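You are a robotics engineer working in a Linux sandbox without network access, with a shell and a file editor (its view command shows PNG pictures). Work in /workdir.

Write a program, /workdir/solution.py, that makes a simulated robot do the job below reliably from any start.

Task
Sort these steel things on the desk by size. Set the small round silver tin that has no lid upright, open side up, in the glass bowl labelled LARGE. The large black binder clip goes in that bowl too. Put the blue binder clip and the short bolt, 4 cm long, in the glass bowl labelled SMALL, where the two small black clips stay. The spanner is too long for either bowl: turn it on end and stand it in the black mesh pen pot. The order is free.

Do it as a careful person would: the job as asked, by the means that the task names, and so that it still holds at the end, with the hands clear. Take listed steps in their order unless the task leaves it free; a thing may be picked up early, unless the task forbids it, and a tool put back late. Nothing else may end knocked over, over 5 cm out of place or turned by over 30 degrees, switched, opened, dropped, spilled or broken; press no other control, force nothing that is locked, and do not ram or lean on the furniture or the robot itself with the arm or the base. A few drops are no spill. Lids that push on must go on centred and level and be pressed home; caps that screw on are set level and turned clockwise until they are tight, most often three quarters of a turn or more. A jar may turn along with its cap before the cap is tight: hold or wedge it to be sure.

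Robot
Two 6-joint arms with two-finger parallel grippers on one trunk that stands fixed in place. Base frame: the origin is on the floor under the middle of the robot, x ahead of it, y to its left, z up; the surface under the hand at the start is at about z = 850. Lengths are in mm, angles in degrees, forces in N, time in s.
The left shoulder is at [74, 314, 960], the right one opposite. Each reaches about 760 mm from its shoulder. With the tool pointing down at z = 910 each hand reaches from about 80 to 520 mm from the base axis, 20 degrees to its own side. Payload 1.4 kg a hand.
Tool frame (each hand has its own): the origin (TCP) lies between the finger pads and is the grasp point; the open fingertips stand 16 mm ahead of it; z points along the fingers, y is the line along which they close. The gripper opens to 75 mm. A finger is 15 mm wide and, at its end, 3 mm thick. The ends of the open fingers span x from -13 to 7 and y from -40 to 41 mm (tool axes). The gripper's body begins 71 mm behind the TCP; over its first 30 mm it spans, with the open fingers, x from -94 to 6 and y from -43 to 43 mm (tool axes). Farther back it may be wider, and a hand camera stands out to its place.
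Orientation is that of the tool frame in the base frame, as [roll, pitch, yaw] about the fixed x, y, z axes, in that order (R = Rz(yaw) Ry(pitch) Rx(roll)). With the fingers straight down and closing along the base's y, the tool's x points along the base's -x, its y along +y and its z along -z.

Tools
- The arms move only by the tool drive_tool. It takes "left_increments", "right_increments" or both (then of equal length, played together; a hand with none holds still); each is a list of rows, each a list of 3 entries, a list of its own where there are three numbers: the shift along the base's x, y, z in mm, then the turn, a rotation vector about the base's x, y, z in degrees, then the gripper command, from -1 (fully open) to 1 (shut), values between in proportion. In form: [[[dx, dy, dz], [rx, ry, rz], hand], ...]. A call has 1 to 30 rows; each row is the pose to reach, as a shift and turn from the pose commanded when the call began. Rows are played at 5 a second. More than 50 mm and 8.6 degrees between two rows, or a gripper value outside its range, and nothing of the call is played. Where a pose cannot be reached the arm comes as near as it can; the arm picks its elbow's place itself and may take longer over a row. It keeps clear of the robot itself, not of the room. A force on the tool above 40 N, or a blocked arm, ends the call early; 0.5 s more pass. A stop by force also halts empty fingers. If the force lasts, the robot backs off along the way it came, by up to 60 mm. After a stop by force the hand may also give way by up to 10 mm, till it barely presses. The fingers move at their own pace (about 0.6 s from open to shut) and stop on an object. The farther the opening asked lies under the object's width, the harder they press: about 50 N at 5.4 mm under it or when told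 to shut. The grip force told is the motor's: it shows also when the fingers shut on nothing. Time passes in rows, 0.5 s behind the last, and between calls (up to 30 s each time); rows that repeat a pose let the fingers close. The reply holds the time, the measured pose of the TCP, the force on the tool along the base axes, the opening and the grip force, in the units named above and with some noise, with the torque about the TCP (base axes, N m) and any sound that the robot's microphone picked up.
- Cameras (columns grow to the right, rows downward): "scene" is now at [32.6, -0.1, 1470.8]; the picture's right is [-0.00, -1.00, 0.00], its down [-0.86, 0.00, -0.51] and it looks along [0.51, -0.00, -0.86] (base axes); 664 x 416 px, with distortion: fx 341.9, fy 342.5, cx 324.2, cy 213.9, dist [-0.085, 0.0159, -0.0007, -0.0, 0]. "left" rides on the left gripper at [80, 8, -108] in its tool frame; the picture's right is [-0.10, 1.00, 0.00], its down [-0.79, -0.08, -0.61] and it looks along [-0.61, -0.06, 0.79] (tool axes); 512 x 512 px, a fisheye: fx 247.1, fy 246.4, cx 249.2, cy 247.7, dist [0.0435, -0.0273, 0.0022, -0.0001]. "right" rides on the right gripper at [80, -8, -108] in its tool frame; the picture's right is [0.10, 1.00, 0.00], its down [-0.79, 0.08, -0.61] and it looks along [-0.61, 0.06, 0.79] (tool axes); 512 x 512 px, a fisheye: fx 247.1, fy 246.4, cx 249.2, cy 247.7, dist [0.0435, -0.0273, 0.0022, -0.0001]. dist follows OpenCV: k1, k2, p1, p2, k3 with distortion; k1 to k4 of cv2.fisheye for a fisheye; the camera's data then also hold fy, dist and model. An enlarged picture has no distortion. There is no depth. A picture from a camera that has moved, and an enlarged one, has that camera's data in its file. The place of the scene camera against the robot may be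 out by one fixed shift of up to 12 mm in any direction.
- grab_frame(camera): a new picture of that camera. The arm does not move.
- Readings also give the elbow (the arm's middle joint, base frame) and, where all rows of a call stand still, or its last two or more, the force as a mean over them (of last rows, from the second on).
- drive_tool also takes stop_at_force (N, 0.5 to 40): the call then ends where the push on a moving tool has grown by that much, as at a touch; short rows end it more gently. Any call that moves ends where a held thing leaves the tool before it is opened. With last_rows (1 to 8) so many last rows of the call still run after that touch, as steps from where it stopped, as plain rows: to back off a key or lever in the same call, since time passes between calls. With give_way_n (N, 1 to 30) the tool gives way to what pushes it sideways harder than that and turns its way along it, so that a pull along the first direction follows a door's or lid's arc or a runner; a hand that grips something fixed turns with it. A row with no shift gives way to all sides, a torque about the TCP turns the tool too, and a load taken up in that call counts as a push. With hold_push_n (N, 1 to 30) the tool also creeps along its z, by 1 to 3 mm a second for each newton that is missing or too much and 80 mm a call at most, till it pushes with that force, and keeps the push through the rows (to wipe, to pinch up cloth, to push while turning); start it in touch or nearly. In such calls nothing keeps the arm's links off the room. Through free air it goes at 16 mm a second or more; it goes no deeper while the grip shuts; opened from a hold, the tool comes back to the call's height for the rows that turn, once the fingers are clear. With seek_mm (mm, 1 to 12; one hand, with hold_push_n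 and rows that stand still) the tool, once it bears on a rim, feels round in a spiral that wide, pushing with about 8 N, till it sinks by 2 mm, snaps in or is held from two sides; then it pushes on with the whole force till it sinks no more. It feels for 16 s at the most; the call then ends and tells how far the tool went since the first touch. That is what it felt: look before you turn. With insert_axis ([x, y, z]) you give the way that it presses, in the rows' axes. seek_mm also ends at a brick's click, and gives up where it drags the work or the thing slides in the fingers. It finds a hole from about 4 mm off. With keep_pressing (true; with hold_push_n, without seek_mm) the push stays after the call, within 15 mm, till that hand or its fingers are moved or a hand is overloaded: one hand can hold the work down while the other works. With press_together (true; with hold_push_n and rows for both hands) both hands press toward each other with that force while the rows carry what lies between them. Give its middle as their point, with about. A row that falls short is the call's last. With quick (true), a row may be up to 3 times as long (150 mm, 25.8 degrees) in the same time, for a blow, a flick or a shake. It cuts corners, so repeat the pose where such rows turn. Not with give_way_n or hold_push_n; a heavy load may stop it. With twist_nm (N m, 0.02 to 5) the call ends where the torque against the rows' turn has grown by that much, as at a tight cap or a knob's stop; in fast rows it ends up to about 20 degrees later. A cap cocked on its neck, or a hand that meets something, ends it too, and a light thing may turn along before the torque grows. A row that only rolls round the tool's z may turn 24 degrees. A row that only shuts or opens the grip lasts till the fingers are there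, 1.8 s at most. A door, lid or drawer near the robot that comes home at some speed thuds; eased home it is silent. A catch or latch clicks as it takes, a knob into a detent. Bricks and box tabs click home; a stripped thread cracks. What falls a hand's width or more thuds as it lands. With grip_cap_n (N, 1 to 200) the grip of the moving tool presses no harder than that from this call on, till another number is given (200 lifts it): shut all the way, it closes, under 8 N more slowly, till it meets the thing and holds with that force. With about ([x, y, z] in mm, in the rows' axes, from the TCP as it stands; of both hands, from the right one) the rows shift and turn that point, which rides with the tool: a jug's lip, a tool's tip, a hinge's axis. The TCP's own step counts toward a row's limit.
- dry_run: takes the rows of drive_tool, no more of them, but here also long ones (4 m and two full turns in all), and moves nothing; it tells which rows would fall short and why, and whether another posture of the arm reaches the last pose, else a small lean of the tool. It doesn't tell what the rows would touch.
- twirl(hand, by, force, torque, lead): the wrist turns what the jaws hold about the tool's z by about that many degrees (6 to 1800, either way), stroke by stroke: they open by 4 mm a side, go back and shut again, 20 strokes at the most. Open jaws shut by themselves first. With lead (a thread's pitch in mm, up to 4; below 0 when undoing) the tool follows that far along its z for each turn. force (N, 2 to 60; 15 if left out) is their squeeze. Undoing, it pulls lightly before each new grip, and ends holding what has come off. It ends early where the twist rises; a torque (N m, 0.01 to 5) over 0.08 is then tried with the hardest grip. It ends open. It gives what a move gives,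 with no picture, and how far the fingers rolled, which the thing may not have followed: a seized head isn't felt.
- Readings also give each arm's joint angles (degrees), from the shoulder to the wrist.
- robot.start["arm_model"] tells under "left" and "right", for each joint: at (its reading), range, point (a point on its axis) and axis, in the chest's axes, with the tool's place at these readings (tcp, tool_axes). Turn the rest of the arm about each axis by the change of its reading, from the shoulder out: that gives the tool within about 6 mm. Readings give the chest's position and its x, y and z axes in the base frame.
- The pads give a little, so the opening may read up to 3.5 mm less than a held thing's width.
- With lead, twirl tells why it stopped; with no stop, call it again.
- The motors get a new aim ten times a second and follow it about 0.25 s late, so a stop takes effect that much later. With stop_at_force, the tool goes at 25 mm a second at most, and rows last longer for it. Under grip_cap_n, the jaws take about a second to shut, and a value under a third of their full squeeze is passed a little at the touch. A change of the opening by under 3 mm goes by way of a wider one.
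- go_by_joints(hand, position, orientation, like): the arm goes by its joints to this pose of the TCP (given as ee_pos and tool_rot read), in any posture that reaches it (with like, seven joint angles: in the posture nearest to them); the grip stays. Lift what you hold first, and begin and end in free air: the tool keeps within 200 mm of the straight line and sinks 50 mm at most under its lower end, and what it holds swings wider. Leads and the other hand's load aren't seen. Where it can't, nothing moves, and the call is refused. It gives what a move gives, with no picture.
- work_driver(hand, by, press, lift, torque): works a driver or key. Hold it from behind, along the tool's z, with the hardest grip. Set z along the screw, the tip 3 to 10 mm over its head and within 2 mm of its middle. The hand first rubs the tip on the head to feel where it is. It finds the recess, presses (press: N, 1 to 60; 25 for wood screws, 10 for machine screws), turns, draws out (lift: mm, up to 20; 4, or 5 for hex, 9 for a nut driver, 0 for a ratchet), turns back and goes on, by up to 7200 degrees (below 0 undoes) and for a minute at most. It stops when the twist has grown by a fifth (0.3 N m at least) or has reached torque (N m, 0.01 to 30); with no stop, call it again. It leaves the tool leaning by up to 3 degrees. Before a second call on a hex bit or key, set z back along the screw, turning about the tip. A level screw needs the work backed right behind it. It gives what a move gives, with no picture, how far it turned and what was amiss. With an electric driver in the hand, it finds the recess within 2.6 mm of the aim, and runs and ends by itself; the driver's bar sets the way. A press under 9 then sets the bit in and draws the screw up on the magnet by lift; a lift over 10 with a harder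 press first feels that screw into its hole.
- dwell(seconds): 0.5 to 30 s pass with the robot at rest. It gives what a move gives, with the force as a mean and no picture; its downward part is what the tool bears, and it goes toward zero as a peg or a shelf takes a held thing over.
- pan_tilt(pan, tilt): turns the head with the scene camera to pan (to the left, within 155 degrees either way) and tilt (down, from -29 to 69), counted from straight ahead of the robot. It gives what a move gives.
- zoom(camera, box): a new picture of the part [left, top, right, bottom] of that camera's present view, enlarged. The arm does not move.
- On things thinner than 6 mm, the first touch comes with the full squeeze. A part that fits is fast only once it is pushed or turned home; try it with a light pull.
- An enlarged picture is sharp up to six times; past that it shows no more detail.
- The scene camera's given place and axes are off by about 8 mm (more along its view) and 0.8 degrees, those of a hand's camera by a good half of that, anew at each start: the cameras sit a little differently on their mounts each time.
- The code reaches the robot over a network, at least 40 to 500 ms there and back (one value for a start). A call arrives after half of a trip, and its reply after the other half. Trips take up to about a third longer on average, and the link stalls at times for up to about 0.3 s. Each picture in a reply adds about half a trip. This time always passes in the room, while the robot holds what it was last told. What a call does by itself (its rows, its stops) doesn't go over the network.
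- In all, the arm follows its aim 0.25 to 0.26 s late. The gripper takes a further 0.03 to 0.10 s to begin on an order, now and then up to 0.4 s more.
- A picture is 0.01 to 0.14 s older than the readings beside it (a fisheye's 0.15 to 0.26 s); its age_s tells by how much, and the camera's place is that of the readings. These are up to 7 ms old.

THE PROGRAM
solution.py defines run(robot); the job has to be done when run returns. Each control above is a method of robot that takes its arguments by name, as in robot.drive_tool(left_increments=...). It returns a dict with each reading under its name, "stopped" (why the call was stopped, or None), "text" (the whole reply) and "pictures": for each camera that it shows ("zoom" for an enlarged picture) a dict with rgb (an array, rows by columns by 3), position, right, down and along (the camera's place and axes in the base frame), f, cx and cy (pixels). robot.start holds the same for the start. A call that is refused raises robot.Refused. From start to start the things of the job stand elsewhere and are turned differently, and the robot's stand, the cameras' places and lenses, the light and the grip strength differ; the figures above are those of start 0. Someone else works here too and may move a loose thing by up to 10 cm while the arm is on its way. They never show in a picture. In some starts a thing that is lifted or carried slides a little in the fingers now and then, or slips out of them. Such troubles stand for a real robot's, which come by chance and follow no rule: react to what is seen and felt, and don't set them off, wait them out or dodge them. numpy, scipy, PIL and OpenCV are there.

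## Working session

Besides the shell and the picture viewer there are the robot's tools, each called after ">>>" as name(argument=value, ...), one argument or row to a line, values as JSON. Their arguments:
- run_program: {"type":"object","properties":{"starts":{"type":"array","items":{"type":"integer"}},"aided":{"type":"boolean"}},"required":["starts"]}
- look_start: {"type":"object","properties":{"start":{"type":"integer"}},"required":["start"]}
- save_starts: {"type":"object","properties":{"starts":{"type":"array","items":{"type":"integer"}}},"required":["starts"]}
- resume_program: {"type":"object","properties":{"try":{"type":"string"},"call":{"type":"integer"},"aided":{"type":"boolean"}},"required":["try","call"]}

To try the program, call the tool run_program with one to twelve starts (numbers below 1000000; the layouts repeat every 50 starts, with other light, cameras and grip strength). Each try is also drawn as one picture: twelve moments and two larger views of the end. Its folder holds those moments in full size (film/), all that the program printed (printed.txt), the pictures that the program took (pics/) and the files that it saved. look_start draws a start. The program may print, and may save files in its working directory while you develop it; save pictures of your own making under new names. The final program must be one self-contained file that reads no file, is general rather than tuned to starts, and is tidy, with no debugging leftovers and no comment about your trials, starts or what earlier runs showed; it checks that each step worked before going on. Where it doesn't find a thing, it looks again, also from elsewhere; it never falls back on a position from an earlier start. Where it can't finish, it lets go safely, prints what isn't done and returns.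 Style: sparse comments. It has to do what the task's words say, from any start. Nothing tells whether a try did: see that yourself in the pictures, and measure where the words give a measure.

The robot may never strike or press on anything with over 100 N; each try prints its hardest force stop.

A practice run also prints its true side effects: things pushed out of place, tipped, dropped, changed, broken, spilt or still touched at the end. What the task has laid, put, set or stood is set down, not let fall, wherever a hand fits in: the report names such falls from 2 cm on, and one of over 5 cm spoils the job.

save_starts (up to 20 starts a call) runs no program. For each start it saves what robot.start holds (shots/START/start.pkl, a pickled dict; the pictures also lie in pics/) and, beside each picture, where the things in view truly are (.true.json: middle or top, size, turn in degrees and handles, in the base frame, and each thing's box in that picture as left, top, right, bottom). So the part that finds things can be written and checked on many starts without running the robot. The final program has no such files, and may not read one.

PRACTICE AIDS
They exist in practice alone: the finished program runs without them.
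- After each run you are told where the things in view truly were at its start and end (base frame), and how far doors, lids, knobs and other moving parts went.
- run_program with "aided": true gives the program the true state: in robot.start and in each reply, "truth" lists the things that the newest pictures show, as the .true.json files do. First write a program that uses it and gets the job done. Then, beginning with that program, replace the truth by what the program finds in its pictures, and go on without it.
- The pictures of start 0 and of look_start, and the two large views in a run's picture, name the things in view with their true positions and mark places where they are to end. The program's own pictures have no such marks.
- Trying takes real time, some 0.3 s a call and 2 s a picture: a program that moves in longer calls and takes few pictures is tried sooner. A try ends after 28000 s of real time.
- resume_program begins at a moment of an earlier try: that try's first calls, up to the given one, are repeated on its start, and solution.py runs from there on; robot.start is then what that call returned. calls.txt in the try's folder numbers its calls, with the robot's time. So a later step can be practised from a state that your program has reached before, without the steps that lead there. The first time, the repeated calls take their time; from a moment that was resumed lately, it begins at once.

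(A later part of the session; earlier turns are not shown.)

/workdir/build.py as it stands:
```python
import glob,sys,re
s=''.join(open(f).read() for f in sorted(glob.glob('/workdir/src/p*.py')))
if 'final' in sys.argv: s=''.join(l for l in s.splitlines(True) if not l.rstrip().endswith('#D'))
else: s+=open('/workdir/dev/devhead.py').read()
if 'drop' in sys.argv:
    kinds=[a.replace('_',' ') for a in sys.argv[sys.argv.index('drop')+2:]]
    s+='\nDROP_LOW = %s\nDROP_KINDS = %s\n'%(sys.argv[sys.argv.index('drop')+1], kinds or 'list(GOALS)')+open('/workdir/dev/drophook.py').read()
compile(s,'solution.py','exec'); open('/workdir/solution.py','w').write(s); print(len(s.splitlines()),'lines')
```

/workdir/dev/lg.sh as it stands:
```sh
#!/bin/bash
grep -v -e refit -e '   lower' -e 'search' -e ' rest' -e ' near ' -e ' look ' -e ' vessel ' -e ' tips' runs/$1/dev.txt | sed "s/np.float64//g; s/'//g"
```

```bash
cd /workdir; python3 build.py; grep -n "truth\|DROP" solution.py | head
```

```text
1851 lines
1512:        truth_check(self)  #D
1825:def truth_check(job):
```

>>> run_program(
  starts=[20,21,22,23,24,25],
)

```text
start 20: the program ran to its end; ended at 575 s after 378 calls; force stops 0; side effects: none; picture: runs/018_start20/film.png
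truly, at the start (base frame, mm): silver disc tin middle [585.0, 296.0, 859.0], turned 144.0 degrees; LARGE bowl top [514.0, 193.0, 856.0], turned -99.0 degrees; large binder clip middle [450.0, 47.0, 857.0], turned 160.0 degrees; glass bowl middle [514.0, 193.0, 878.0], turned -99.0 degrees; blue binder clip middle [584.0, -296.0, 854.0], turned -158.0 degrees; glass bowl middle [536.0, -117.0, 878.0], turned -107.0 degrees; small bolt middle [520.0, -237.0, 856.0], turned 165.0 degrees; spanner middle [381.0, 114.0, 854.0], turned 85.0 degrees; pen pot middle [537.0, 14.0, 899.0], turned 105.0 degrees; blue binder clip jaw middle [584.0, -297.0, 856.0], turned to -0.0 degrees (shut 0.0, open 38.0); small binder clip jaw middle [551.0, -136.0, 867.0], turned to -0.0 degrees (shut 0.0, open 38.0); large binder clip jaw middle [449.0, 46.0, 860.0], turned to -0.0 degrees (shut 0.0, open 38.0); pick-up magnet middle [640.0, 420.0, 872.0], turned -90.0 degrees; large binder clip lever middle [440.0, 20.0, 857.0], turned to -0.0 degrees (shut 0.0, open 160.0); large binder clip lever middle [440.0, 20.0, 852.0], turned to -0.0 degrees (shut 0.0, open 160.0); foam screen wiper middle [680.0, -470.0, 865.0]
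truly, at the end (base frame, mm): silver disc tin middle [525.0, 186.0, 865.0], turned 106.0 degrees; LARGE bowl top [514.0, 193.0, 856.0], turned -99.0 degrees; large binder clip middle [501.0, 206.0, 867.0], turned -138.0 degrees; glass bowl middle [514.0, 193.0, 878.0], turned -99.0 degrees; glass bowl middle [537.0, -115.0, 878.0], turned -103.0 degrees; spanner middle [525.0, 37.0, 938.0], turned 36.0 degrees; pen pot middle [532.0, 65.0, 899.0], turned 104.0 degrees; pick-up magnet middle [640.0, 420.0, 872.0], turned -90.0 degrees; large binder clip jaw middle [500.0, 207.0, 871.0], turned to -0.0 degrees (shut 0.0, open 38.0); usb stick middle [650.0, -550.0, 854.0], turned -65.0 degrees; kitchen scale tare button middle [664.0, 495.0, 869.0], slid to -0.0 (shut 0.0, open 2.0); large binder clip lever middle [515.0, 191.0, 888.0], turned to -0.0 degrees (shut 0.0, open 160.0); large binder clip lever middle [517.0, 189.0, 884.0], turned to 0.0 degrees (shut 0.0, open 160.0); foam screen wiper middle [680.0, -470.0, 865.0]
truly, parts that move: blue binder clip jaw turns from 0 (shut) to 38 (open) degrees: -0 at the start, -0 to -0 on the way, -0 at the end; small binder clip jaw turns from 0 (shut) to 38 (open) degrees: -0 at the start, -0 to -0 on the way, -0 at the end; large binder clip jaw turns from 0 (shut) to 38 (open) degrees: -0 at the start, -0 to -0 on the way, -0 at the end; large binder clip lever turns from 0 (shut) to 160 (open) degrees: -0 at the start, -0 to -0 on the way, -0 at the end; large binder clip lever turns from 0 (shut) to 160 (open) degrees: -0 at the start, -0 to -0 on the way, -0 at the end; kitchen scale tare button slides from 0 (shut) to 2 (open) mm: -0 at the start, -0 to -0 on the way, -0 at the end; blue binder clip lever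 turns from 0 (shut) to 160 (open) degrees: -0 at the start, -0 to -0 on the way, -0 at the end; blue binder clip lever turns from 0 (shut) to 160 (open) degrees: -0 at the start, -0 to -0 on the way, -0 at the end

start 21: the program ran to its end; ended at 618 s after 418 calls; force stops 0; side effects: none; picture: runs/018_start21/film.png
truly, at the start (base frame, mm): silver disc tin middle [488.0, 225.0, 859.0], turned 43.0 degrees; LARGE bowl top [608.0, 172.0, 856.0], turned 92.0 degrees; large binder clip middle [518.0, 152.0, 857.0], turned 116.0 degrees; glass bowl middle [608.0, 172.0, 878.0], turned 92.0 degrees; blue binder clip middle [479.0, -317.0, 854.0], turned -109.0 degrees; glass bowl middle [595.0, -160.0, 878.0], turned -83.0 degrees; small bolt middle [416.0, -194.0, 856.0], turned 48.0 degrees; spanner middle [417.0, -1.0, 854.0], turned -92.0 degrees; pen pot middle [607.0, 1.0, 899.0], turned -17.0 degrees; blue binder clip jaw middle [480.0, -317.0, 856.0], turned to -0.0 degrees (shut 0.0, open 38.0); blue binder clip lever middle [496.0, -323.0, 855.0], turned to -0.0 degrees (shut 0.0, open 160.0); large binder clip lever middle [492.0, 139.0, 857.0], turned to -0.0 degrees (shut 0.0, open 160.0); large binder clip lever middle [493.0, 139.0, 852.0], turned to -0.0 degrees (shut 0.0, open 160.0); large binder clip jaw middle [517.0, 151.0, 860.0], turned to -0.0 degrees (shut 0.0, open 38.0); small binder clip jaw middle [616.0, -171.0, 867.0], turned to -0.0 degrees (shut 0.0, open 38.0); pick-up magnet middle [690.0, 370.0, 872.0], turned -90.0 degrees
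truly, at the end (base frame, mm): silver disc tin middle [617.0, 181.0, 865.0], turned 11.0 degrees; LARGE bowl top [609.0, 172.0, 856.0], turned 92.0 degrees; large binder clip middle [612.0, 151.0, 868.0], turned 4.0 degrees; glass bowl middle [609.0, 172.0, 878.0], turned 92.0 degrees; blue binder clip middle [597.0, -139.0, 863.0], turned -13.0 degrees; glass bowl middle [595.0, -159.0, 878.0], turned -84.0 degrees; small bolt middle [601.0, -177.0, 861.0], turned 4.0 degrees; spanner middle [590.0, 1.0, 929.0], turned 155.0 degrees; pen pot middle [607.0, 1.0, 899.0], turned -17.0 degrees; usb stick middle [700.0, -600.0, 854.0], turned -65.0 degrees; pick-up magnet middle [690.0, 370.0, 872.0], turned -90.0 degrees; kitchen scale tare button middle [714.0, 445.0, 869.0], slid to -0.0 (shut 0.0, open 2.0)
truly, parts that move: blue binder clip jaw turns from 0 (shut) to 38 (open) degrees: -0 at the start, -0 to -0 on the way, -0 at the end; blue binder clip lever turns from 0 (shut) to 160 (open) degrees: -0 at the start, -0 to -0 on the way, -0 at the end; large binder clip lever turns from 0 (shut) to 160 (open) degrees: -0 at the start, -0 to -0 on the way, -0 at the end; large binder clip lever turns from 0 (shut) to 160 (open) degrees: -0 at the start, -0 to -0 on the way, -0 at the end; large binder clip jaw turns from 0 (shut) to 38 (open) degrees: -0 at the start, -0 to -0 on the way, -0 at the end; small binder clip jaw turns from 0 (shut) to 38 (open) degrees: -0 at the start, -0 to -0 on the way, -0 at the end; blue binder clip lever turns from 0 (shut) to 160 (open) degrees: -0 at the start, -0 to -0 on the way, -0 at the end; blue binder clip lever turns from 0 (shut) to 160 (open) degrees: -0 at the start, -0 to -0 on the way, -0 at the end
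Looking again: the left arm stopped: stopped in row 8 (left hand): the held thing left the tool; the commanded pose is now the measured one.

start 22: the program ran to its end; ended at 626 s after 453 calls; force stops 0; side effects: bowl small was pushed out of place; large binder clip was let fall 2 cm into its place; picture: runs/018_start22/film.png
truly, at the start (base frame, mm): silver disc tin middle [456.0, 138.0, 859.0], turned -149.0 degrees; LARGE bowl top [600.0, 120.0, 856.0], turned -90.0 degrees; large binder clip middle [510.0, 273.0, 857.0], turned -56.0 degrees; glass bowl middle [600.0, 120.0, 878.0], turned -90.0 degrees; blue binder clip middle [567.0, -343.0, 854.0], turned -154.0 degrees; glass bowl middle [589.0, -222.0, 878.0], turned 15.0 degrees; small bolt middle [593.0, -104.0, 856.0], turned 146.0 degrees; spanner middle [432.0, 10.0, 854.0], turned -89.0 degrees; pen pot middle [539.0, 11.0, 899.0], turned -89.0 degrees; large binder clip jaw middle [511.0, 274.0, 860.0], turned to -0.0 degrees (shut 0.0, open 38.0); large binder clip lever middle [534.0, 289.0, 857.0], turned to -0.0 degrees (shut 0.0, open 160.0); large binder clip lever middle [534.0, 289.0, 852.0], turned to -0.0 degrees (shut 0.0, open 160.0); small binder clip jaw middle [594.0, -222.0, 862.0], turned to -0.0 degrees (shut 0.0, open 38.0); small binder clip jaw middle [597.0, -199.0, 867.0], turned to -0.0 degrees (shut 0.0, open 38.0); pick-up magnet middle [690.0, 370.0, 872.0], turned -90.0 degrees; kitchen scale tare button middle [714.0, 445.0, 869.0], slid to -0.0 (shut 0.0, open 2.0)
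truly, at the end (base frame, mm): silver disc tin middle [611.0, 120.0, 865.0], turned -38.0 degrees; LARGE bowl top [600.0, 120.0, 856.0], turned -90.0 degrees; large binder clip middle [578.0, 115.0, 868.0], turned -70.0 degrees; glass bowl middle [600.0, 120.0, 878.0], turned -90.0 degrees; glass bowl middle [652.0, -236.0, 878.0], turned 2.0 degrees; small bolt middle [665.0, -246.0, 860.0], turned -91.0 degrees; spanner middle [524.0, -30.0, 926.0], turned -121.0 degrees; pen pot middle [517.0, -47.0, 899.0], turned -89.0 degrees
truly, parts that move: large binder clip jaw turns from 0 (shut) to 38 (open) degrees: -0 at the start, -0 to -0 on the way, -0 at the end; large binder clip lever turns from 0 (shut) to 160 (open) degrees: -0 at the start, -0 to -0 on the way, -0 at the end; large binder clip lever turns from 0 (shut) to 160 (open) degrees: -0 at the start, -0 to -0 on the way, -0 at the end; small binder clip jaw turns from 0 (shut) to 38 (open) degrees: -0 at the start, -0 to -0 on the way, -0 at the end; small binder clip jaw turns from 0 (shut) to 38 (open) degrees: -0 at the start, -0 to -0 on the way, -0 at the end; kitchen scale tare button slides from 0 (shut) to 2 (open) mm: -0 at the start, -0 to -0 on the way, -0 at the end; small binder clip jaw turns from 0 (shut) to 38 (open) degrees: -0 at the start, -0 to -0 on the way, -0 at the end; blue binder clip jaw turns from 0 (shut) to 38 (open) degrees: -0 at the start, -0 to -0 on the way, -0 at the end
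Looking again: the rim of a bowl is not where it was.

start 23: the program ran to its end; ended at 493 s after 346 calls; force stops 0; side effects: none; picture: runs/018_start23/film.png
truly, at the start (base frame, mm): silver disc tin middle [457.0, 389.0, 859.0], turned -26.0 degrees; LARGE bowl top [510.0, 263.0, 856.0], turned -79.0 degrees; large binder clip middle [401.0, 228.0, 857.0], turned 38.0 degrees; glass bowl middle [510.0, 263.0, 878.0], turned -79.0 degrees; blue binder clip middle [451.0, -31.0, 854.0], turned -140.0 degrees; glass bowl middle [564.0, -184.0, 878.0], turned -96.0 degrees; small bolt middle [385.0, -153.0, 856.0], turned 6.0 degrees; spanner middle [411.0, 107.0, 854.0], turned -137.0 degrees; pen pot middle [585.0, -37.0, 899.0], turned -90.0 degrees; small binder clip jaw middle [582.0, -200.0, 867.0], turned to -0.0 degrees (shut 0.0, open 38.0); blue binder clip lever middle [462.0, -44.0, 855.0], turned to -0.0 degrees (shut 0.0, open 160.0); blue binder clip lever middle [462.0, -44.0, 852.0], turned to -0.0 degrees (shut 0.0, open 160.0); blue binder clip jaw middle [451.0, -32.0, 856.0], turned to -0.0 degrees (shut 0.0, open 38.0); foam screen wiper middle [680.0, -420.0, 865.0]; usb stick middle [650.0, -500.0, 854.0], turned -65.0 degrees; large binder clip lever middle [383.0, 250.0, 857.0], turned to -0.0 degrees (shut 0.0, open 160.0)
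truly, at the end (base frame, mm): silver disc tin middle [515.0, 274.0, 865.0], turned 73.0 degrees; LARGE bowl top [510.0, 263.0, 856.0], turned -79.0 degrees; glass bowl middle [510.0, 263.0, 878.0], turned -79.0 degrees; blue binder clip middle [572.0, -162.0, 863.0], turned 16.0 degrees; glass bowl middle [564.0, -184.0, 878.0], turned -96.0 degrees; small bolt middle [574.0, -182.0, 862.0], turned 13.0 degrees; spanner middle [585.0, -54.0, 926.0], turned 83.0 degrees; pen pot middle [585.0, -37.0, 899.0], turned -90.0 degrees; large binder clip lever middle [516.0, 264.0, 888.0], turned to -0.0 degrees (shut 0.0, open 160.0); large binder clip jaw middle [513.0, 243.0, 871.0], turned to -0.0 degrees (shut 0.0, open 38.0); pick-up magnet middle [640.0, 470.0, 872.0], turned -90.0 degrees; kitchen scale tare button middle [664.0, 545.0, 869.0], slid to -0.0 (shut 0.0, open 2.0); usb stick middle [650.0, -500.0, 854.0], turned -65.0 degrees; foam screen wiper middle [680.0, -420.0, 865.0]; small binder clip jaw middle [550.0, -199.0, 862.0], turned to -0.0 degrees (shut 0.0, open 38.0)
truly, parts that move: small binder clip jaw turns from 0 (shut) to 38 (open) degrees: -0 at the start, -0 to -0 on the way, -0 at the end; blue binder clip lever turns from 0 (shut) to 160 (open) degrees: -0 at the start, -0 to -0 on the way, -0 at the end; blue binder clip lever turns from 0 (shut) to 160 (open) degrees: -0 at the start, -0 to -0 on the way, -0 at the end; blue binder clip jaw turns from 0 (shut) to 38 (open) degrees: -0 at the start, -0 to -0 on the way, -0 at the end; large binder clip lever turns from 0 (shut) to 160 (open) degrees: -0 at the start, -0 to -0 on the way, -0 at the end; large binder clip lever turns from 0 (shut) to 160 (open) degrees: -0 at the start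, -0 to -0 on the way, -0 at the end; large binder clip lever turns from 0 (shut) to 160 (open) degrees: -0 at the start, -0 to -0 on the way, -0 at the end; large binder clip jaw turns from 0 (shut) to 38 (open) degrees: -0 at the start, -0 to -0 on the way, -0 at the end

start 24: the program ran to its end; ended at 561 s after 345 calls; force stops 0; side effects: none; picture: runs/018_start24/film.png
truly, at the start (base frame, mm): silver disc tin middle [555.0, 229.0, 859.0], turned -19.0 degrees; LARGE bowl top [609.0, 106.0, 856.0], turned 93.0 degrees; large binder clip middle [495.0, 94.0, 857.0], turned 75.0 degrees; glass bowl middle [609.0, 106.0, 878.0], turned 93.0 degrees; blue binder clip middle [485.0, -285.0, 854.0], turned -124.0 degrees; glass bowl middle [606.0, -227.0, 878.0], turned 93.0 degrees; small bolt middle [502.0, -224.0, 856.0], turned -38.0 degrees; spanner middle [495.0, -44.0, 854.0], turned -110.0 degrees; pen pot middle [621.0, -80.0, 899.0], turned -88.0 degrees; blue binder clip jaw middle [485.0, -285.0, 856.0], turned to -0.0 degrees (shut 0.0, open 38.0); blue binder clip lever middle [499.0, -295.0, 855.0], turned to -0.0 degrees (shut 0.0, open 160.0); large binder clip lever middle [468.0, 101.0, 857.0], turned to -0.0 degrees (shut 0.0, open 160.0); large binder clip lever middle [468.0, 101.0, 852.0], turned to -0.0 degrees (shut 0.0, open 160.0); small binder clip jaw middle [607.0, -222.0, 862.0], turned to -0.0 degrees (shut 0.0, open 38.0); large binder clip jaw middle [494.0, 94.0, 860.0], turned to -0.0 degrees (shut 0.0, open 38.0); pick-up magnet middle [740.0, 320.0, 872.0], turned -90.0 degrees
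truly, at the end (base frame, mm): silver disc tin middle [618.0, 98.0, 865.0], turned -90.0 degrees; LARGE bowl top [609.0, 106.0, 856.0], turned 92.0 degrees; large binder clip middle [631.0, 117.0, 878.0], turned 111.0 degrees; glass bowl middle [609.0, 106.0, 878.0], turned 92.0 degrees; blue binder clip middle [632.0, -233.0, 863.0], turned -104.0 degrees; glass bowl middle [608.0, -229.0, 878.0], turned 97.0 degrees; small bolt middle [606.0, -251.0, 862.0], turned -8.0 degrees; spanner middle [631.0, -66.0, 926.0], turned -122.0 degrees; pen pot middle [621.0, -80.0, 899.0], turned -88.0 degrees
truly, parts that move: blue binder clip jaw turns from 0 (shut) to 38 (open) degrees: -0 at the start, -0 to -0 on the way, -0 at the end; blue binder clip lever turns from 0 (shut) to 160 (open) degrees: -0 at the start, -0 to -0 on the way, -0 at the end; large binder clip lever turns from 0 (shut) to 160 (open) degrees: -0 at the start, -0 to -0 on the way, -0 at the end; large binder clip lever turns from 0 (shut) to 160 (open) degrees: -0 at the start, -0 to -0 on the way, 0 at the end; small binder clip jaw turns from 0 (shut) to 38 (open) degrees: -0 at the start, -0 to -0 on the way, -0 at the end; large binder clip jaw turns from 0 (shut) to 38 (open) degrees: -0 at the start, -0 to -0 on the way, -0 at the end; blue binder clip lever turns from 0 (shut) to 160 (open) degrees: -0 at the start, -0 to -0 on the way, -0 at the end; blue binder clip lever turns from 0 (shut) to 160 (open) degrees: -0 at the start, -0 to -0 on the way, -0 at the end

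start 25: the program ran to its end; ended at 529 s after 374 calls; force stops 0; side effects: none; picture: runs/018_start25/film.png
truly, at the start (base frame, mm): silver disc tin middle [535.0, 452.0, 859.0], turned -102.0 degrees; LARGE bowl top [587.0, 304.0, 856.0], turned -173.0 degrees; large binder clip middle [473.0, 263.0, 857.0], turned -35.0 degrees; glass bowl middle [587.0, 304.0, 878.0], turned -173.0 degrees; blue binder clip middle [393.0, -291.0, 854.0], turned -100.0 degrees; glass bowl middle [550.0, -99.0, 878.0], turned 71.0 degrees; small bolt middle [401.0, -186.0, 856.0], turned -74.0 degrees; spanner middle [424.0, -3.0, 854.0], turned -102.0 degrees; pen pot middle [535.0, 54.0, 899.0], turned -143.0 degrees; blue binder clip jaw middle [393.0, -291.0, 856.0], turned to -0.0 degrees (shut 0.0, open 38.0); blue binder clip lever middle [409.0, -294.0, 855.0], turned to -0.0 degrees (shut 0.0, open 160.0); blue binder clip lever middle [409.0, -294.0, 852.0], turned to -0.0 degrees (shut 0.0, open 160.0); large binder clip jaw middle [473.0, 264.0, 860.0], turned to -0.0 degrees (shut 0.0, open 38.0); large binder clip lever middle [489.0, 286.0, 857.0], turned to -0.0 degrees (shut 0.0, open 160.0); large binder clip lever middle [489.0, 286.0, 852.0], turned to -0.0 degrees (shut 0.0, open 160.0); small binder clip jaw middle [553.0, -95.0, 862.0], turned to -0.0 degrees (shut 0.0, open 38.0)
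truly, at the end (base frame, mm): silver disc tin middle [598.0, 303.0, 865.0], turned -128.0 degrees; LARGE bowl top [587.0, 306.0, 856.0], turned -175.0 degrees; large binder clip middle [572.0, 318.0, 867.0], turned -110.0 degrees; glass bowl middle [587.0, 306.0, 878.0], turned -175.0 degrees; glass bowl middle [551.0, -100.0, 878.0], turned 70.0 degrees; small bolt middle [564.0, -94.0, 860.0], turned -48.0 degrees; spanner middle [524.0, 113.0, 927.0], turned -72.0 degrees; pen pot middle [517.0, 130.0, 899.0], turned -142.0 degrees; large binder clip jaw middle [571.0, 318.0, 871.0], turned to -0.0 degrees (shut 0.0, open 38.0); pick-up magnet middle [640.0, 470.0, 872.0], turned -90.0 degrees; large binder clip lever middle [591.0, 311.0, 888.0], turned to -0.0 degrees (shut 0.0, open 160.0); large binder clip lever middle [594.0, 310.0, 884.0], turned to 0.0 degrees (shut 0.0, open 160.0); usb stick middle [650.0, -500.0, 854.0], turned -65.0 degrees; kitchen scale tare button middle [664.0, 545.0, 869.0], slid to -0.0 (shut 0.0, open 2.0); foam screen wiper middle [680.0, -420.0, 865.0]
truly, parts that move: blue binder clip jaw turns from 0 (shut) to 38 (open) degrees: -0 at the start, -0 to -0 on the way, -0 at the end; blue binder clip lever turns from 0 (shut) to 160 (open) degrees: -0 at the start, -0 to -0 on the way, -0 at the end; blue binder clip lever turns from 0 (shut) to 160 (open) degrees: -0 at the start, -0 to -0 on the way, -0 at the end; large binder clip jaw turns from 0 (shut) to 38 (open) degrees: -0 at the start, -0 to -0 on the way, -0 at the end; large binder clip lever turns from 0 (shut) to 160 (open) degrees: -0 at the start, -0 to -0 on the way, -0 at the end; large binder clip lever turns from 0 (shut) to 160 (open) degrees: -0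 at the start, -0 to -0 on the way, -0 at the end; small binder clip jaw turns from 0 (shut) to 38 (open) degrees: -0 at the start, -0 to -0 on the way, -0 at the end; large binder clip lever turns from 0 (shut) to 160 (open) degrees: -0 at the start, -0 to -0 on the way, -0 at the end
```

```bash
cd /workdir; bash dev/lg.sh 018_start22 | cut -c1-260; cat dev/moves.py | head -40; cat dev/rec.py
```

```text
#13  survey {left: [606.0, 125.0], right: [596.0, -216.0], pot: [543.0, 16.0]} {tin: ([460.0, 142.0], 0, 0.68), large clip: ([514.0, 278.0], 33, 0.77), blue clip: ([572.0, -336.0], -62, 0.7), spanner: ([436.0, 13.0], -88, 0.63), bolt: ([594.0, -98.0], 151, 0.5
#34    rim left [-0.1 -0.1] 1.0 1.0
#34    inspect left 0.1 0.0
#57    rim right [-0.4  0.1] 0.91 1.0
#57    inspect right 0.15 441.75
#64  survey {left: [606.0, 125.0], right: [596.0, -216.0], pot: [521.0, -43.0]} {tin: ([460.0, 142.0], 0, 0.68), large clip: ([514.0, 278.0], 33, 0.77), blue clip: ([572.0, -336.0], -62, 0.7), spanner: ([436.0, 14.0], -88, 0.62), bolt: ([594.0, -100.0], 156, 0
#64  pick tin left c6 ypr(-105 32 0) o60 -> c40 ypr(-5 32 0) o46 gap6 [ 3.1 25.  25.  10.5  0. ]
#73    seen [1.5 0. ] 0.0 0.51 1.0
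#83    down -1.7 [-0.8 -1.  -1.7] [-0.1 -0.1 -0.4]
#84    width 39.5
#93    rim left [ 0.5 -0.5] 0.96 0.82
#99    set c40 ypr(-5 32 0) o46 gap6 [ 3.1 25.  25.  10.5  0. ] 0.8 [-0.7  0.8  0.8] [0.3 0.9 0.2] 39.1
#109    rim left [-0.1 -0.4] 1.0 1.0
#109    inspect left 0.65 309.0
#109    sign tin 0.6510618388311598
#116  survey {left: [606.0, 125.0], right: [596.0, -216.0], pot: [521.0, -43.0]} {large clip: ([514.0, 278.0], 33, 0.76), blue clip: ([572.0, -336.0], -62, 0.7), spanner: ([436.0, 14.0], -88, 0.63), bolt: ([594.0, -100.0], 156, 0.47)}
#116  pick large clip left c2 ypr(33 16 0) o60 -> c73 ypr(-0 32 0) o38 gap4 [ 26.5   4.5   3.  -26.    0. ]
#125    seen [ 0.  -0.5] 0.7 0.78 1.0
#137    down -0.6 [ 1.3  0.6 -0.6] [-0.  -0.5 -0. ]
#138    width 31.4
#147    rim left [ 1.7 -0.6] 0.94 0.73
#154    set c73 ypr(-0 32 0) o38 gap4 [ 26.5   4.5   3.  -26.    0. ] -2.5 [-0.1  0.3 -2.5] [-0.1  0.1  0.2] 31.4
#164    rim left [-0.4 -0.6] 0.99 1.0
#164    inspect left 0.55 1022.0
#164    sign large clip 1118.0
#171  survey {left: [606.0, 125.0], right: [596.0, -216.0], pot: [521.0, -43.0]} {blue clip: ([572.0, -336.0], -62, 0.71), spanner: ([436.0, 14.0], -89, 0.63), bolt: ([594.0, -100.0], 156, 0.47)}
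#171  pick blue clip right c3 ypr(-62 8 0) o47 -> c25 ypr(80 -0 -10) o25 gap11 [ 13.3   8.5   1.7   0.  -22. ]
#180    seen [0.5 0. ] -1.2 0.72 1.0
#199    down -2.7 [-0.  -0.  -2.7] [-0.  -0.1  0.1]
#200    width 18.4
#210    rim right [-0.6 -0.5] 1.0 0.69
#223    set c25 ypr(80 -0 -10) o25 gap11 [ 13.3   8.5   1.7   0.  -22. ] -3.3 [-1.2 -1.1 -3.3] [ 0.1  0.2 -0. ] 18.4
#234    rim right [0.  0.1] 0.89 1.0
#234    inspect right 0.08 437.0
#234    sign blue clip 489.75
#241  survey {left: [606.0, 125.0], right: [596.0, -216.0], pot: [521.0, -43.0]} {spanner: ([436.0, 14.0], -88, 0.62), bolt: ([594.0, -100.0], 156, 0.47)}
#241  pick bolt right c29 ypr(-3 16 10) o35 -> c29 ypr(80 22 0) o13 gap5 [ 11.5   7.2   7.3 -24.    9.9]
#250    seen [3.  2.5] -9.2 0.54 1.0
#250  pick bolt right c60 ypr(-5 16 15) o20 -> c41 ypr(80 32 0) o13 gap7 [ 13.7   4.4   8.2 -18.4  18.4]
#259    seen [ 0.  -0.5] 0.1 0.56 1.0
#273    down -5.0 [-0.9 -0.1 -5. ] [ 0.1  0.1 -0.2]
#274    width 5.5
#283    rim right [-0.3  0.5] 0.85 0.93
#297    set c41 ypr(80 32 0) o13 gap7 [ 13.7   4.4   8.2 -18.4  18.4] -2.7 [-0.9 -2.5 -2.7] [-1.3  1.3 -0.2] 5.5
#308    rim right [-3.2 -3.4] 0.0 1.0
#308 !! Looking again: the rim of a bowl is not where it was.
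#320  survey {left: [606.0, 125.0], right: [658.0, -230.0], pot: [522.0, -43.0]} {spanner: ([436.0, 14.0], -88, 0.63), bolt: ([588.0, -203.0], -125, 0.44)}
#323    rim right [-0.2 -0.1] 0.97 1.0
#323    inspect right 0.09 563.0
#323  pick bolt right c24 ypr(55 16 -15) o20 -> c21 ypr(60 32 -20) o13 gap6 [ 3.3  8.7  8.7 24.  -9.9]
#332    seen [2.5 0. ] 3.0 0.44 1.0
#351    down -1.6 [-0.4  1.8 -1.6] [ 0.1  0.1 -0. ]
#352    width 5.5
#361    rim right [-0.2  0. ] 0.78 0.86
#376    set c21 ypr(60 32 -20) o13 gap6 [ 3.3  8.7  8.7 24.  -9.9] -0.8 [-2.   0.6 -0.8] [-0.2  0.5  0.2] 5.5
#387    rim right [-0.1 -0. ] 1.0 1.0
#387    inspect right 0.14 512.75
#387    sign bolt 614.75
#395  survey {left: [606.0, 125.0], right: [658.0, -230.0], pot: [522.0, -43.0]} {spanner: ([436.0, 14.0], -89, 0.62)}
#395  pick spanner right c0 ypr(91 8 0) o41 -> c0 ypr(60 93 0) o45 gap19
#404    seen [1.  0.5] -0.4 0.67 1.0
#418    down 0.3 [-1.1 -0.4  0.3] [ 0.1 -0.1 -0.1]
#419    width 12.0
#429    rim pot [0. 0.] 0.0 0.0
#446    set c0 ypr(60 93 0) o45 gap19 -7.4 [-0.5  0.3 -7.4] [ 0.  -0.2 -0.2] 12.0
#453    sign spanner 1326
#453  cpu 69 clock 625.7
import sys; sys.path.insert(0,'/workdir/dev')
from rec import *
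st,rec,kept=load(sys.argv[1])
last={}
for k,(name,kw,r) in enumerate([(0,0,st)]+rec):
    if not isinstance(r,dict) or not r.get('pictures'): continue
    tr=r.get('truth',[]); tr=tr.get('things',[]) if isinstance(tr,dict) else tr
    for t in tr:
        if 'centre' not in t or any(w in t['name'] for w in('lever','jaw','button')): continue
        key=t['name']+('' if t['name']!='glass bowl' else 'LR'[t['centre'][1]<20])
        if 'small binder' in key: continue
        c=np.array(t['centre']+[t.get('yaw',0),t.get('tilt',0)],float)
        if key in last and (np.abs(c[:3]-last[key][1][:3]).max()>2 or abs(c[4]-last[key][1][4])>4) and (len(sys.argv)<3 or any(w in key for w in sys.argv[2:])): print('#%d..%d'%(last[key][0],k),key,last[key][1],'->',c)
        last[key]=(k,c)
import sys,pickle,glob,numpy as np,cv2
np.set_printoptions(linewidth=220,suppress=True,precision=1)
def load(run):
    d=glob.glob('/workdir/runs/%s*'%run)[0]
    return pickle.load(open(d+'/rec.pkl','rb'))
if __name__=='__main__':
    st,rec,kept=load(sys.argv[1])
    for k in range(int(sys.argv[2]),int(sys.argv[3])+1):
        name,kw,r=rec[k-1]
        print('#',k,name,{a:b for a,b in kw.items() if 'incr' not in a})
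        for a,b in kw.items():
            if 'incr' in a:
                side=a.split('_')[0]
                for row in (b if len(sys.argv)>4 else b[-1:]): print('     ',len(b),np.array(row[0]),np.array(row[1]),round(row[2],2))
                if isinstance(r,dict): print('   ->',r[side+'_ee_pos'],r[side+'_tool_rot'],'F',r[side+'_contact_force'],'w',r[side+'_width'],'q',r[side+'_joint angles'],r['stopped'])
```

View /workdir/runs/018_start22/film.png

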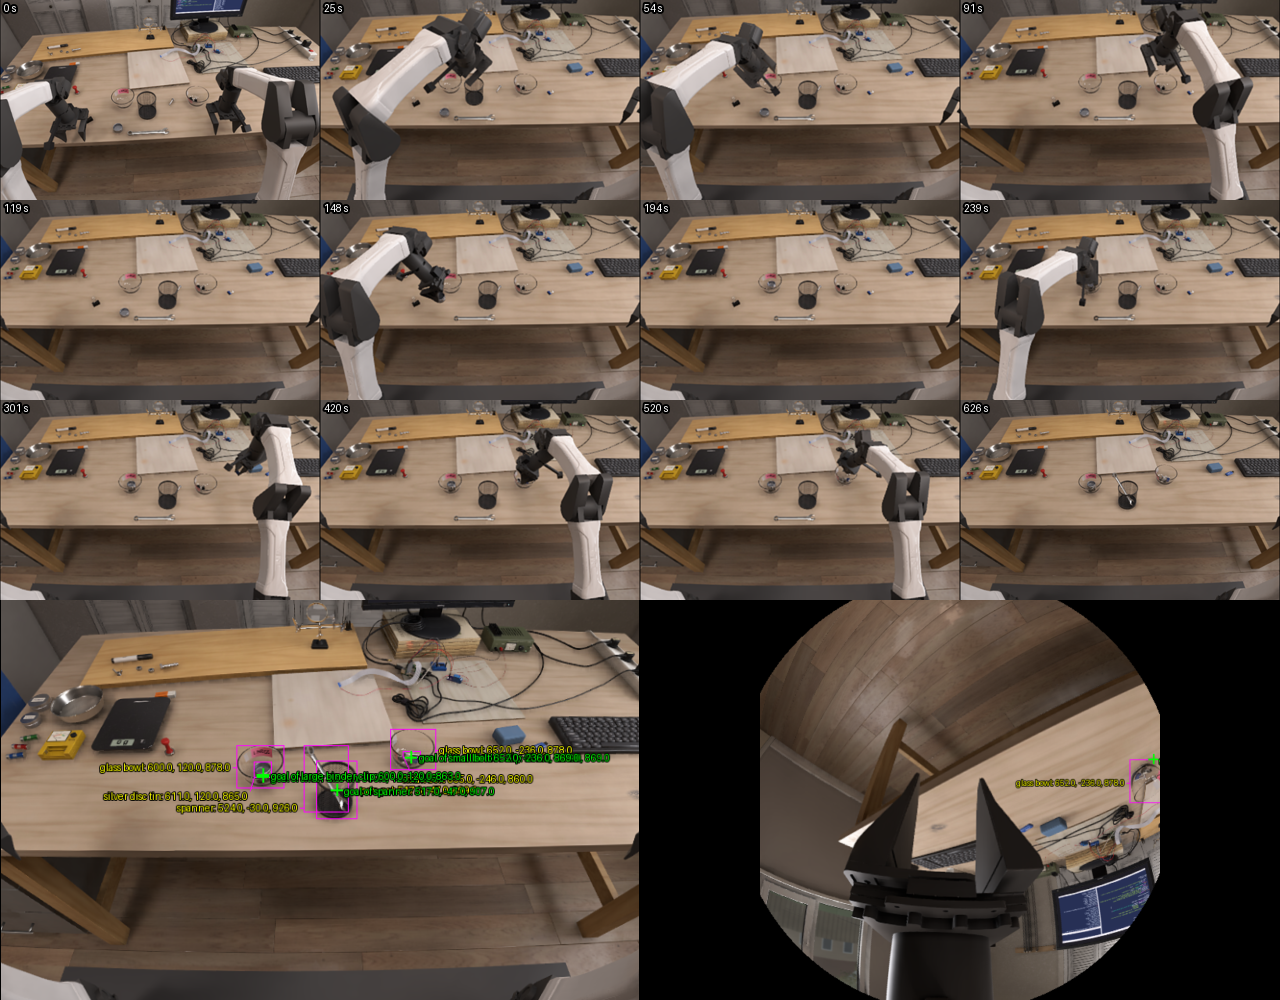

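```bash
cd /workdir; awk '/^#27[3-9]/,/^#320/' runs/018_start22/dev.txt | cut -c1-230; python3 dev/rec.py 018_start22 275 308 | cut -c1-230
```

```text
#273    down -5.0 [-0.9 -0.1 -5. ] [ 0.1  0.1 -0.2]
#274    width 5.5
#279    look right 0.9 [0.6 5.7 0. ] [ 0.3 -0.4  0.3]
#279          refit 16 151 [  0.1   1.7  -6.4   9.4   1.4  -1.6  24.4   9.7 -17.4   2.9   3.5   1.4  -0.1  -0.1  -0.5   0.    0.2   0.6   0.6]
#279          rest [-1.2  2.3  0.2]
#280    vessel left False [(np.float64(0.99), np.float64(1.0), np.float64(0.3))]
#280    vessel right True [(np.float64(0.89), np.float64(0.91), np.float64(0.2)), (np.float64(0.94), np.float64(1.0), np.float64(0.9))]
#280    vessel pot False [(np.float64(0.94), np.float64(1.0), np.float64(0.4))]
#283    look right 0.92 [0.5 0.2 1.3] [ 0.1  0.1 -0.1]
#283          refit 17 154 [  0.1   1.4  -6.5   9.6   1.4  -1.6  25.1  10.1 -17.9   2.6   3.4   2.4  -0.1  -0.1  -0.5   0.    0.2   0.6   0.5]
#283          rest [-0.1  1.   1.1]
#283    rim right [-0.3  0.5] 0.85 0.93
#289           lower 15.0 9.5 -5.2 [-5.8 -1.3 55.1] [-0.2  0.9 -0.3]
#290           lower 15.0 20.8 -1.8 [-26.3  -2.6  34.3] [-0.5  7.  -0.3]
#291           lower 15.0 4.7 -6.9 [-23.4  -0.6  29.6] [ 0.2  4.7 -0.4]
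#292           lower 3 1.3 4.6 [ 5.5  1.4 28.4] [ 0.4 -2.   0. ]
#293           lower 13.4 4.6 5.4 [ 1.2  3.3 23.8] [ 1.2 -0.8  0.4]
#294           lower 3 0.9 14.4 [-0.   1.3 22.9] [ 0.5 -0.4  0.2]
#295           lower 3 1.6 16.5 [-2.5  2.1 21.3] [0.2 0.6 0.2]
#296           lower 9.2 24.2 17.9 [-0.3 -3.3 -2.9] [-1.4  1.1 -0.3]
#297    set c41 ypr(80 32 0) o13 gap7 [ 13.7   4.4   8.2 -18.4  18.4] -2.7 [-0.9 -2.5 -2.7] [-1.3  1.3 -0.2] 5.5
#308    look right 0.74 [ 2.5 -0.3 -1.7] [0.3 0.2 0.1]
#308          refit 18 157 [  0.3   1.8  -6.5   9.5   1.4  -1.5  24.7   8.7 -16.9   2.9   3.4   1.7  -0.1  -0.1  -0.5   0.    0.2   0.5   0.7]
#308          rest [ 2.   0.2 -1.5]
#308    rim right [-3.2 -3.4] 0.0 1.0
#308 !! Looking again: the rim of a bowl is not where it was.
#320        search spanner [([436.0, 14.0], 0.59, np.float64(0.0))]
# 275 drive_tool {}
      7 [ 2.   0.7 36.2] [ 0.6 -1.  -0.1] 1.0
   -> [593.7, -100.4, 920.6] [158.5, 21.2, 167.5] F [-9.5, -2.1, -1.8] w 5.5 q [15.8, 57.3, 0.0, 36.6, 57.7, 80.6, 26.6] None
# 276 drive_tool {}
      8 [-1.  -1.2 92.4] [ 3.  -7.8 -1.3] 1.0
   -> [593.3, -101.2, 999.2] [154.2, 26.6, 164.4] F [12.0, 2.2, 2.5] w 5.5 q [15.6, 51.8, 0.0, 31.0, 61.9, 80.6, 28.0] None
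# 277 drive_tool {}
      23 [ -16.2 -106.9   -4.5] [-23.4 -27.3  76.5] 1.0
   -> [588.5, -206.0, 1009.0] [-165.1, 37.1, -94.5] F [5.0, 0.7, 1.2] w 5.5 q [4.2, 49.5, 0.0, 30.9, 75.7, 57.5, -69.2] None
# 278 dwell {'seconds': 0.5}
# 279 grab_frame {'camera': 'right'}
# 280 zoom {'camera': 'scene', 'box': [189, 77, 500, 271]}
# 281 drive_tool {}
      5 [ -6.   -0.8 -35.1] [-0.6  4.6  1.3] 1.0
   -> [575.1, -207.9, 973.9] [-172.2, 36.1, -97.4] F [-10.1, 1.2, -3.3] w 5.5 q [4.0, 50.5, 0.0, 35.8, 76.5, 57.0, -70.9] None
# 282 dwell {'seconds': 0.5}
# 283 grab_frame {'camera': 'right'}
# 284 drive_tool {}
      2 [-0.  -2.2 -0.1] [-0.6  0.5  0.1] 1.0
   -> [590.2, -207.6, 974.9] [-168.6, 36.3, -94.9] F [-12.3, 0.6, -6.2] w 5.5 q [4.0, 52.5, 0.0, 32.4, 75.2, 57.1, -71.5] None
# 285 drive_tool {}
      2 [-15.3  -2.5  -0.4] [-0.5  3.5 -0.2] 1.0
   -> [589.8, -207.8, 972.3] [-168.9, 35.9, -95.0] F [-12.8, 2.0, -8.8] w 5.5 q [4.1, 52.9, 0.0, 32.1, 75.5, 57.4, -71.6] None
# 286 drive_tool {}
      2 [-13.9  -2.1   0.5] [-0.2  3.2 -0.2] 1.0
   -> [584.5, -210.0, 967.8] [-171.0, 35.6, -96.5] F [8.0, 2.9, -2.6] w 5.5 q [3.9, 53.0, 0.0, 32.7, 76.5, 57.5, -71.5] None
# 287 drive_tool {}
      2 [0.3 0.5 1.1] [ 0.  -0.3  0.2] 1.0
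   -> [588.7, -209.1, 977.3] [-168.6, 35.9, -94.9] F [-1.4, 2.1, -5.3] w 5.5 q [4.0, 52.3, 0.0, 32.1, 75.9, 57.5, -71.6] None
# 288 drive_tool {}
      2 [-2.3 -0.2  1.6] [ 0.1  0.4 -0.4] 1.0
   -> [583.2, -210.2, 971.3] [-170.8, 35.6, -96.4] F [4.0, 2.5, -3.5] w 5.5 q [3.9, 52.4, 0.0, 33.0, 76.7, 57.5, -71.5] None
# 289 drive_tool {}
      3 [ -9.2  -0.  -14.5] [-0.2  2.8  0.4] 1.0
   -> [568.7, -211.4, 959.8] [-175.3, 34.7, -98.9] F [-10.2, 2.2, -7.9] w 5.5 q [3.9, 51.3, 0.0, 37.0, 77.6, 57.6, -71.6] None
# 290 drive_tool {}
      5 [  4.2   1.1 -15.7] [ 0.2 -0.9  0.3] 1.0
   -> [546.6, -212.8, 935.9] [177.4, 33.2, -103.0] F [11.5, 0.9, 0.9] w 5.5 q [3.9, 50.9, 0.0, 42.4, 78.8, 57.5, -71.6] None
# 291 drive_tool {}
      8 [ 24.4   2.4 -13.5] [ 0.5 -7.1  0.3] 1.0
   -> [548.0, -210.9, 931.8] [-180.0, 34.4, -101.6] F [-11.3, -0.4, -1.8] w 5.5 q [3.9, 47.0, 0.0, 50.8, 71.8, 57.0, -71.4] None
# 292 drive_tool {}
      3 [23.6  0.5  0.1] [-0.2 -4.8  0.3] 1.0
   -> [576.8, -209.0, 933.6] [-171.8, 35.7, -96.5] F [-9.5, 0.4, -1.5] w 5.5 q [4.0, 47.6, 0.0, 50.3, 65.1, 57.2, -71.8] None
# 293 drive_tool {}
      2 [ -6.3  -1.4 -14.6] [-0.4  2.  -0.1] 1.0
   -> [572.2, -207.1, 928.5] [-173.3, 36.3, -96.9] F [3.0, -0.7, 6.0] w 5.5 q [3.9, 47.7, 0.0, 51.3, 65.3, 56.2, -72.2] None
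# 294 drive_tool {}
      2 [-1.2 -3.3 -3.3] [-1.2  0.9 -0.5] 1.0
   -> [571.1, -209.1, 927.4] [-173.8, 35.5, -97.5] F [-12.6, 0.7, 0.6] w 5.5 q [4.0, 47.8, 0.0, 51.0, 65.9, 57.0, -72.0] None
# 295 drive_tool {}
      1 [-0.2 -1.3 -3.2] [-0.4  0.4 -0.2] 1.0
   -> [568.8, -208.2, 925.4] [-174.9, 35.1, -98.1] F [0.5, -1.4, 6.0] w 5.5 q [4.1, 48.4, 0.0, 50.2, 67.0, 57.2, -71.9] None
# 296 drive_tool {}
      2 [ 1.1 -2.3 -9.1] [-0.2 -0.6 -0.3] 1.0
   -> [569.9, -213.7, 900.8] [-175.3, 33.5, -99.0] F [3.2, 0.1, 1.9] w 5.5 q [4.0, 49.1, 0.0, 54.1, 63.1, 58.8, -71.8] None
# 297 drive_tool {}
      1 [-5.9  5.7  0.9] [1.1 1.3 0.2] 1.0
   -> [569.3, -212.9, 900.9] [-175.5, 33.6, -99.0] F [0.4, -0.1, -0.8] w 5.5 q [4.1, 49.1, 0.0, 54.2, 63.2, 58.7, -71.7] None
# 298 drive_tool {}
      1 [0. 0. 0.] [0. 0. 0.] 0.65
   -> [569.1, -213.2, 900.5] [-175.6, 33.5, -99.1] F [-5.0, 0.3, -0.9] w 12.5 q [4.1, 49.1, 0.0, 54.2, 63.1, 58.7, -71.7] None
# 299 drive_tool {}
      2 [0.4 0.  6. ] [-0.  0. -0.] 0.65
   -> [569.6, -213.3, 907.0] [-175.3, 33.6, -99.0] F [-7.0, 0.3, -1.5] w 12.5 q [4.0, 48.9, 0.0, 53.0, 64.3, 58.7, -71.7] None
# 300 drive_tool {}
      2 [ 0.7  0.2 10. ] [-0.1  0.3  0.1] 0.65
   -> [570.3, -213.2, 919.7] [-174.9, 33.7, -98.7] F [-3.1, 0.5, -0.8] w 12.5 q [4.0, 48.9, 0.0, 50.3, 66.7, 58.7, -71.7] None
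# 301 drive_tool {}
      6 [ 1.4  0.2 14. ] [-0.1  0.6 -0. ] 0.65
   -> [572.4, -213.0, 934.2] [-175.7, 33.3, -99.1] F [-9.0, 1.4, -2.7] w 12.5 q [4.1, 51.9, 0.0, 41.4, 73.3, 58.9, -71.8] None
# 302 drive_tool {}
      5 [ 2.1  0.4 29.8] [ 0.2 -1.7 -0.3] 0.65
   -> [585.6, -212.1, 965.0] [-170.4, 34.3, -96.4] F [-9.9, -0.2, -3.6] w 12.5 q [4.1, 52.6, 0.0, 33.8, 75.6, 58.9, -71.5] None
# 303 drive_tool {}
      1 [0. 0. 0.] [0. 0. 0.] -1.0
   -> [586.8, -211.5, 957.2] [-171.5, 34.2, -97.1] F [7.4, 0.6, 1.3] w 75.0 q [4.2, 53.8, 0.0, 33.2, 75.7, 59.0, -71.2] None
# 304 drive_tool {}
      7 [12.9  1.4 74.3] [  2.1 -10.8  -2.7] -1.0
   -> [588.2, -211.9, 1027.6] [-162.4, 36.5, -94.2] F [4.1, 0.4, 1.7] w 75.0 q [4.0, 47.3, 0.0, 31.0, 75.2, 58.8, -68.4] None
# 305 drive_tool {}
      26 [ 32.9 -20.4   2.6] [  64.6   18.6 -140.7] -1.0
   -> [621.5, -233.1, 1030.1] [146.1, 18.3, 86.4] F [-3.6, -0.5, -2.1] w 75.0 q [9.0, 42.2, 0.0, 42.5, 63.5, 112.1, 90.6] None
# 306 drive_tool {}
      5 [ -2.3   0.4 -18. ] [-0.1  0.2 -0.2] -1.0
   -> [618.3, -232.5, 1011.5] [146.4, 18.3, 86.3] F [6.3, 0.9, 1.7] w 75.0 q [9.1, 39.7, 0.0, 51.0, 58.0, 112.2, 90.9] None
# 307 dwell {'seconds': 0.5}
# 308 grab_frame {'camera': 'right'}
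```

```bash
cd /workdir; cat dev/kv.py; ls runs/018_start22 runs/018_start22/film; ls runs/018_start22/pics | tail -50 | tr '\n' ' '
```

```text
from lib import *
from rec import load
ims=[]
tag0=sys.argv[1]
for run in sys.argv[3:]:
    run,*ns=run.split(':')
    st,rec,kept=load(run)
    for tag,n,d,th in kept:
        if tag==tag0 and (not ns or str(n) in ns):
            v=unkeep(d)
            if tag=='inspect':
                g=Grid.around(th[0]['at'],62,0.4); im=show(Plan(g,*v.flatten(g,DESK+11),v.eye))
            elif tag=='hover':
                t=unthing(th[0]); g=Grid.around(t.at,max(t.reach+15,45),max(t.reach+15,45)/150); im=show(Plan(g,*v.flatten(g),v.eye),[t])
            else: im=v.rgb[...,::-1].copy(); im=cv2.resize(im,None,fx=480/im.shape[1],fy=480/im.shape[1],interpolation=cv2.INTER_AREA)
            ims.append(label(im,'%s #%d'%(run.replace('_start','_'),n)))
tile(ims,int(sys.argv[2]),'a.png')
runs/018_start22:
calls.txt
dev.txt
film
film.png
pics
printed.txt
rec.pkl
solution.py

runs/018_start22/film:
00_0s.png
01_25s.png
02_54s.png
03_91s.png
04_119s.png
05_148s.png
06_194s.png
07_239s.png
08_301s.png
09_420s.png
10_520s.png
11_626s.png
358_zoom.json 358_zoom.png 359_zoom.json 359_zoom.png 360_zoom.json 360_zoom.png 363_right.json 363_right.png 369_right.json 369_right.png 370_zoom.json 370_zoom.png 373_right.json 373_right.png 399_right.json 399_right.png 400_zoom.json 400_zoom.png 403_right.json 403_right.png 430_right.json 430_right.png 433_zoom.json 433_zoom.png 434_zoom.json 434_zoom.png 435_zoom.json 435_zoom.png 436_zoom.json 436_zoom.png 437_zoom.json 437_zoom.png 438_zoom.json 438_zoom.png 444_right.json 444_right.png 445_zoom.json 445_zoom.png 448_right.json 448_right.png 469_right.json 469_right.png 470_zoom.json 470_zoom.png 473_right.json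 473_right.png 474_zoom.json 474_zoom.png 499_zoom.json 499_zoom.png 
```

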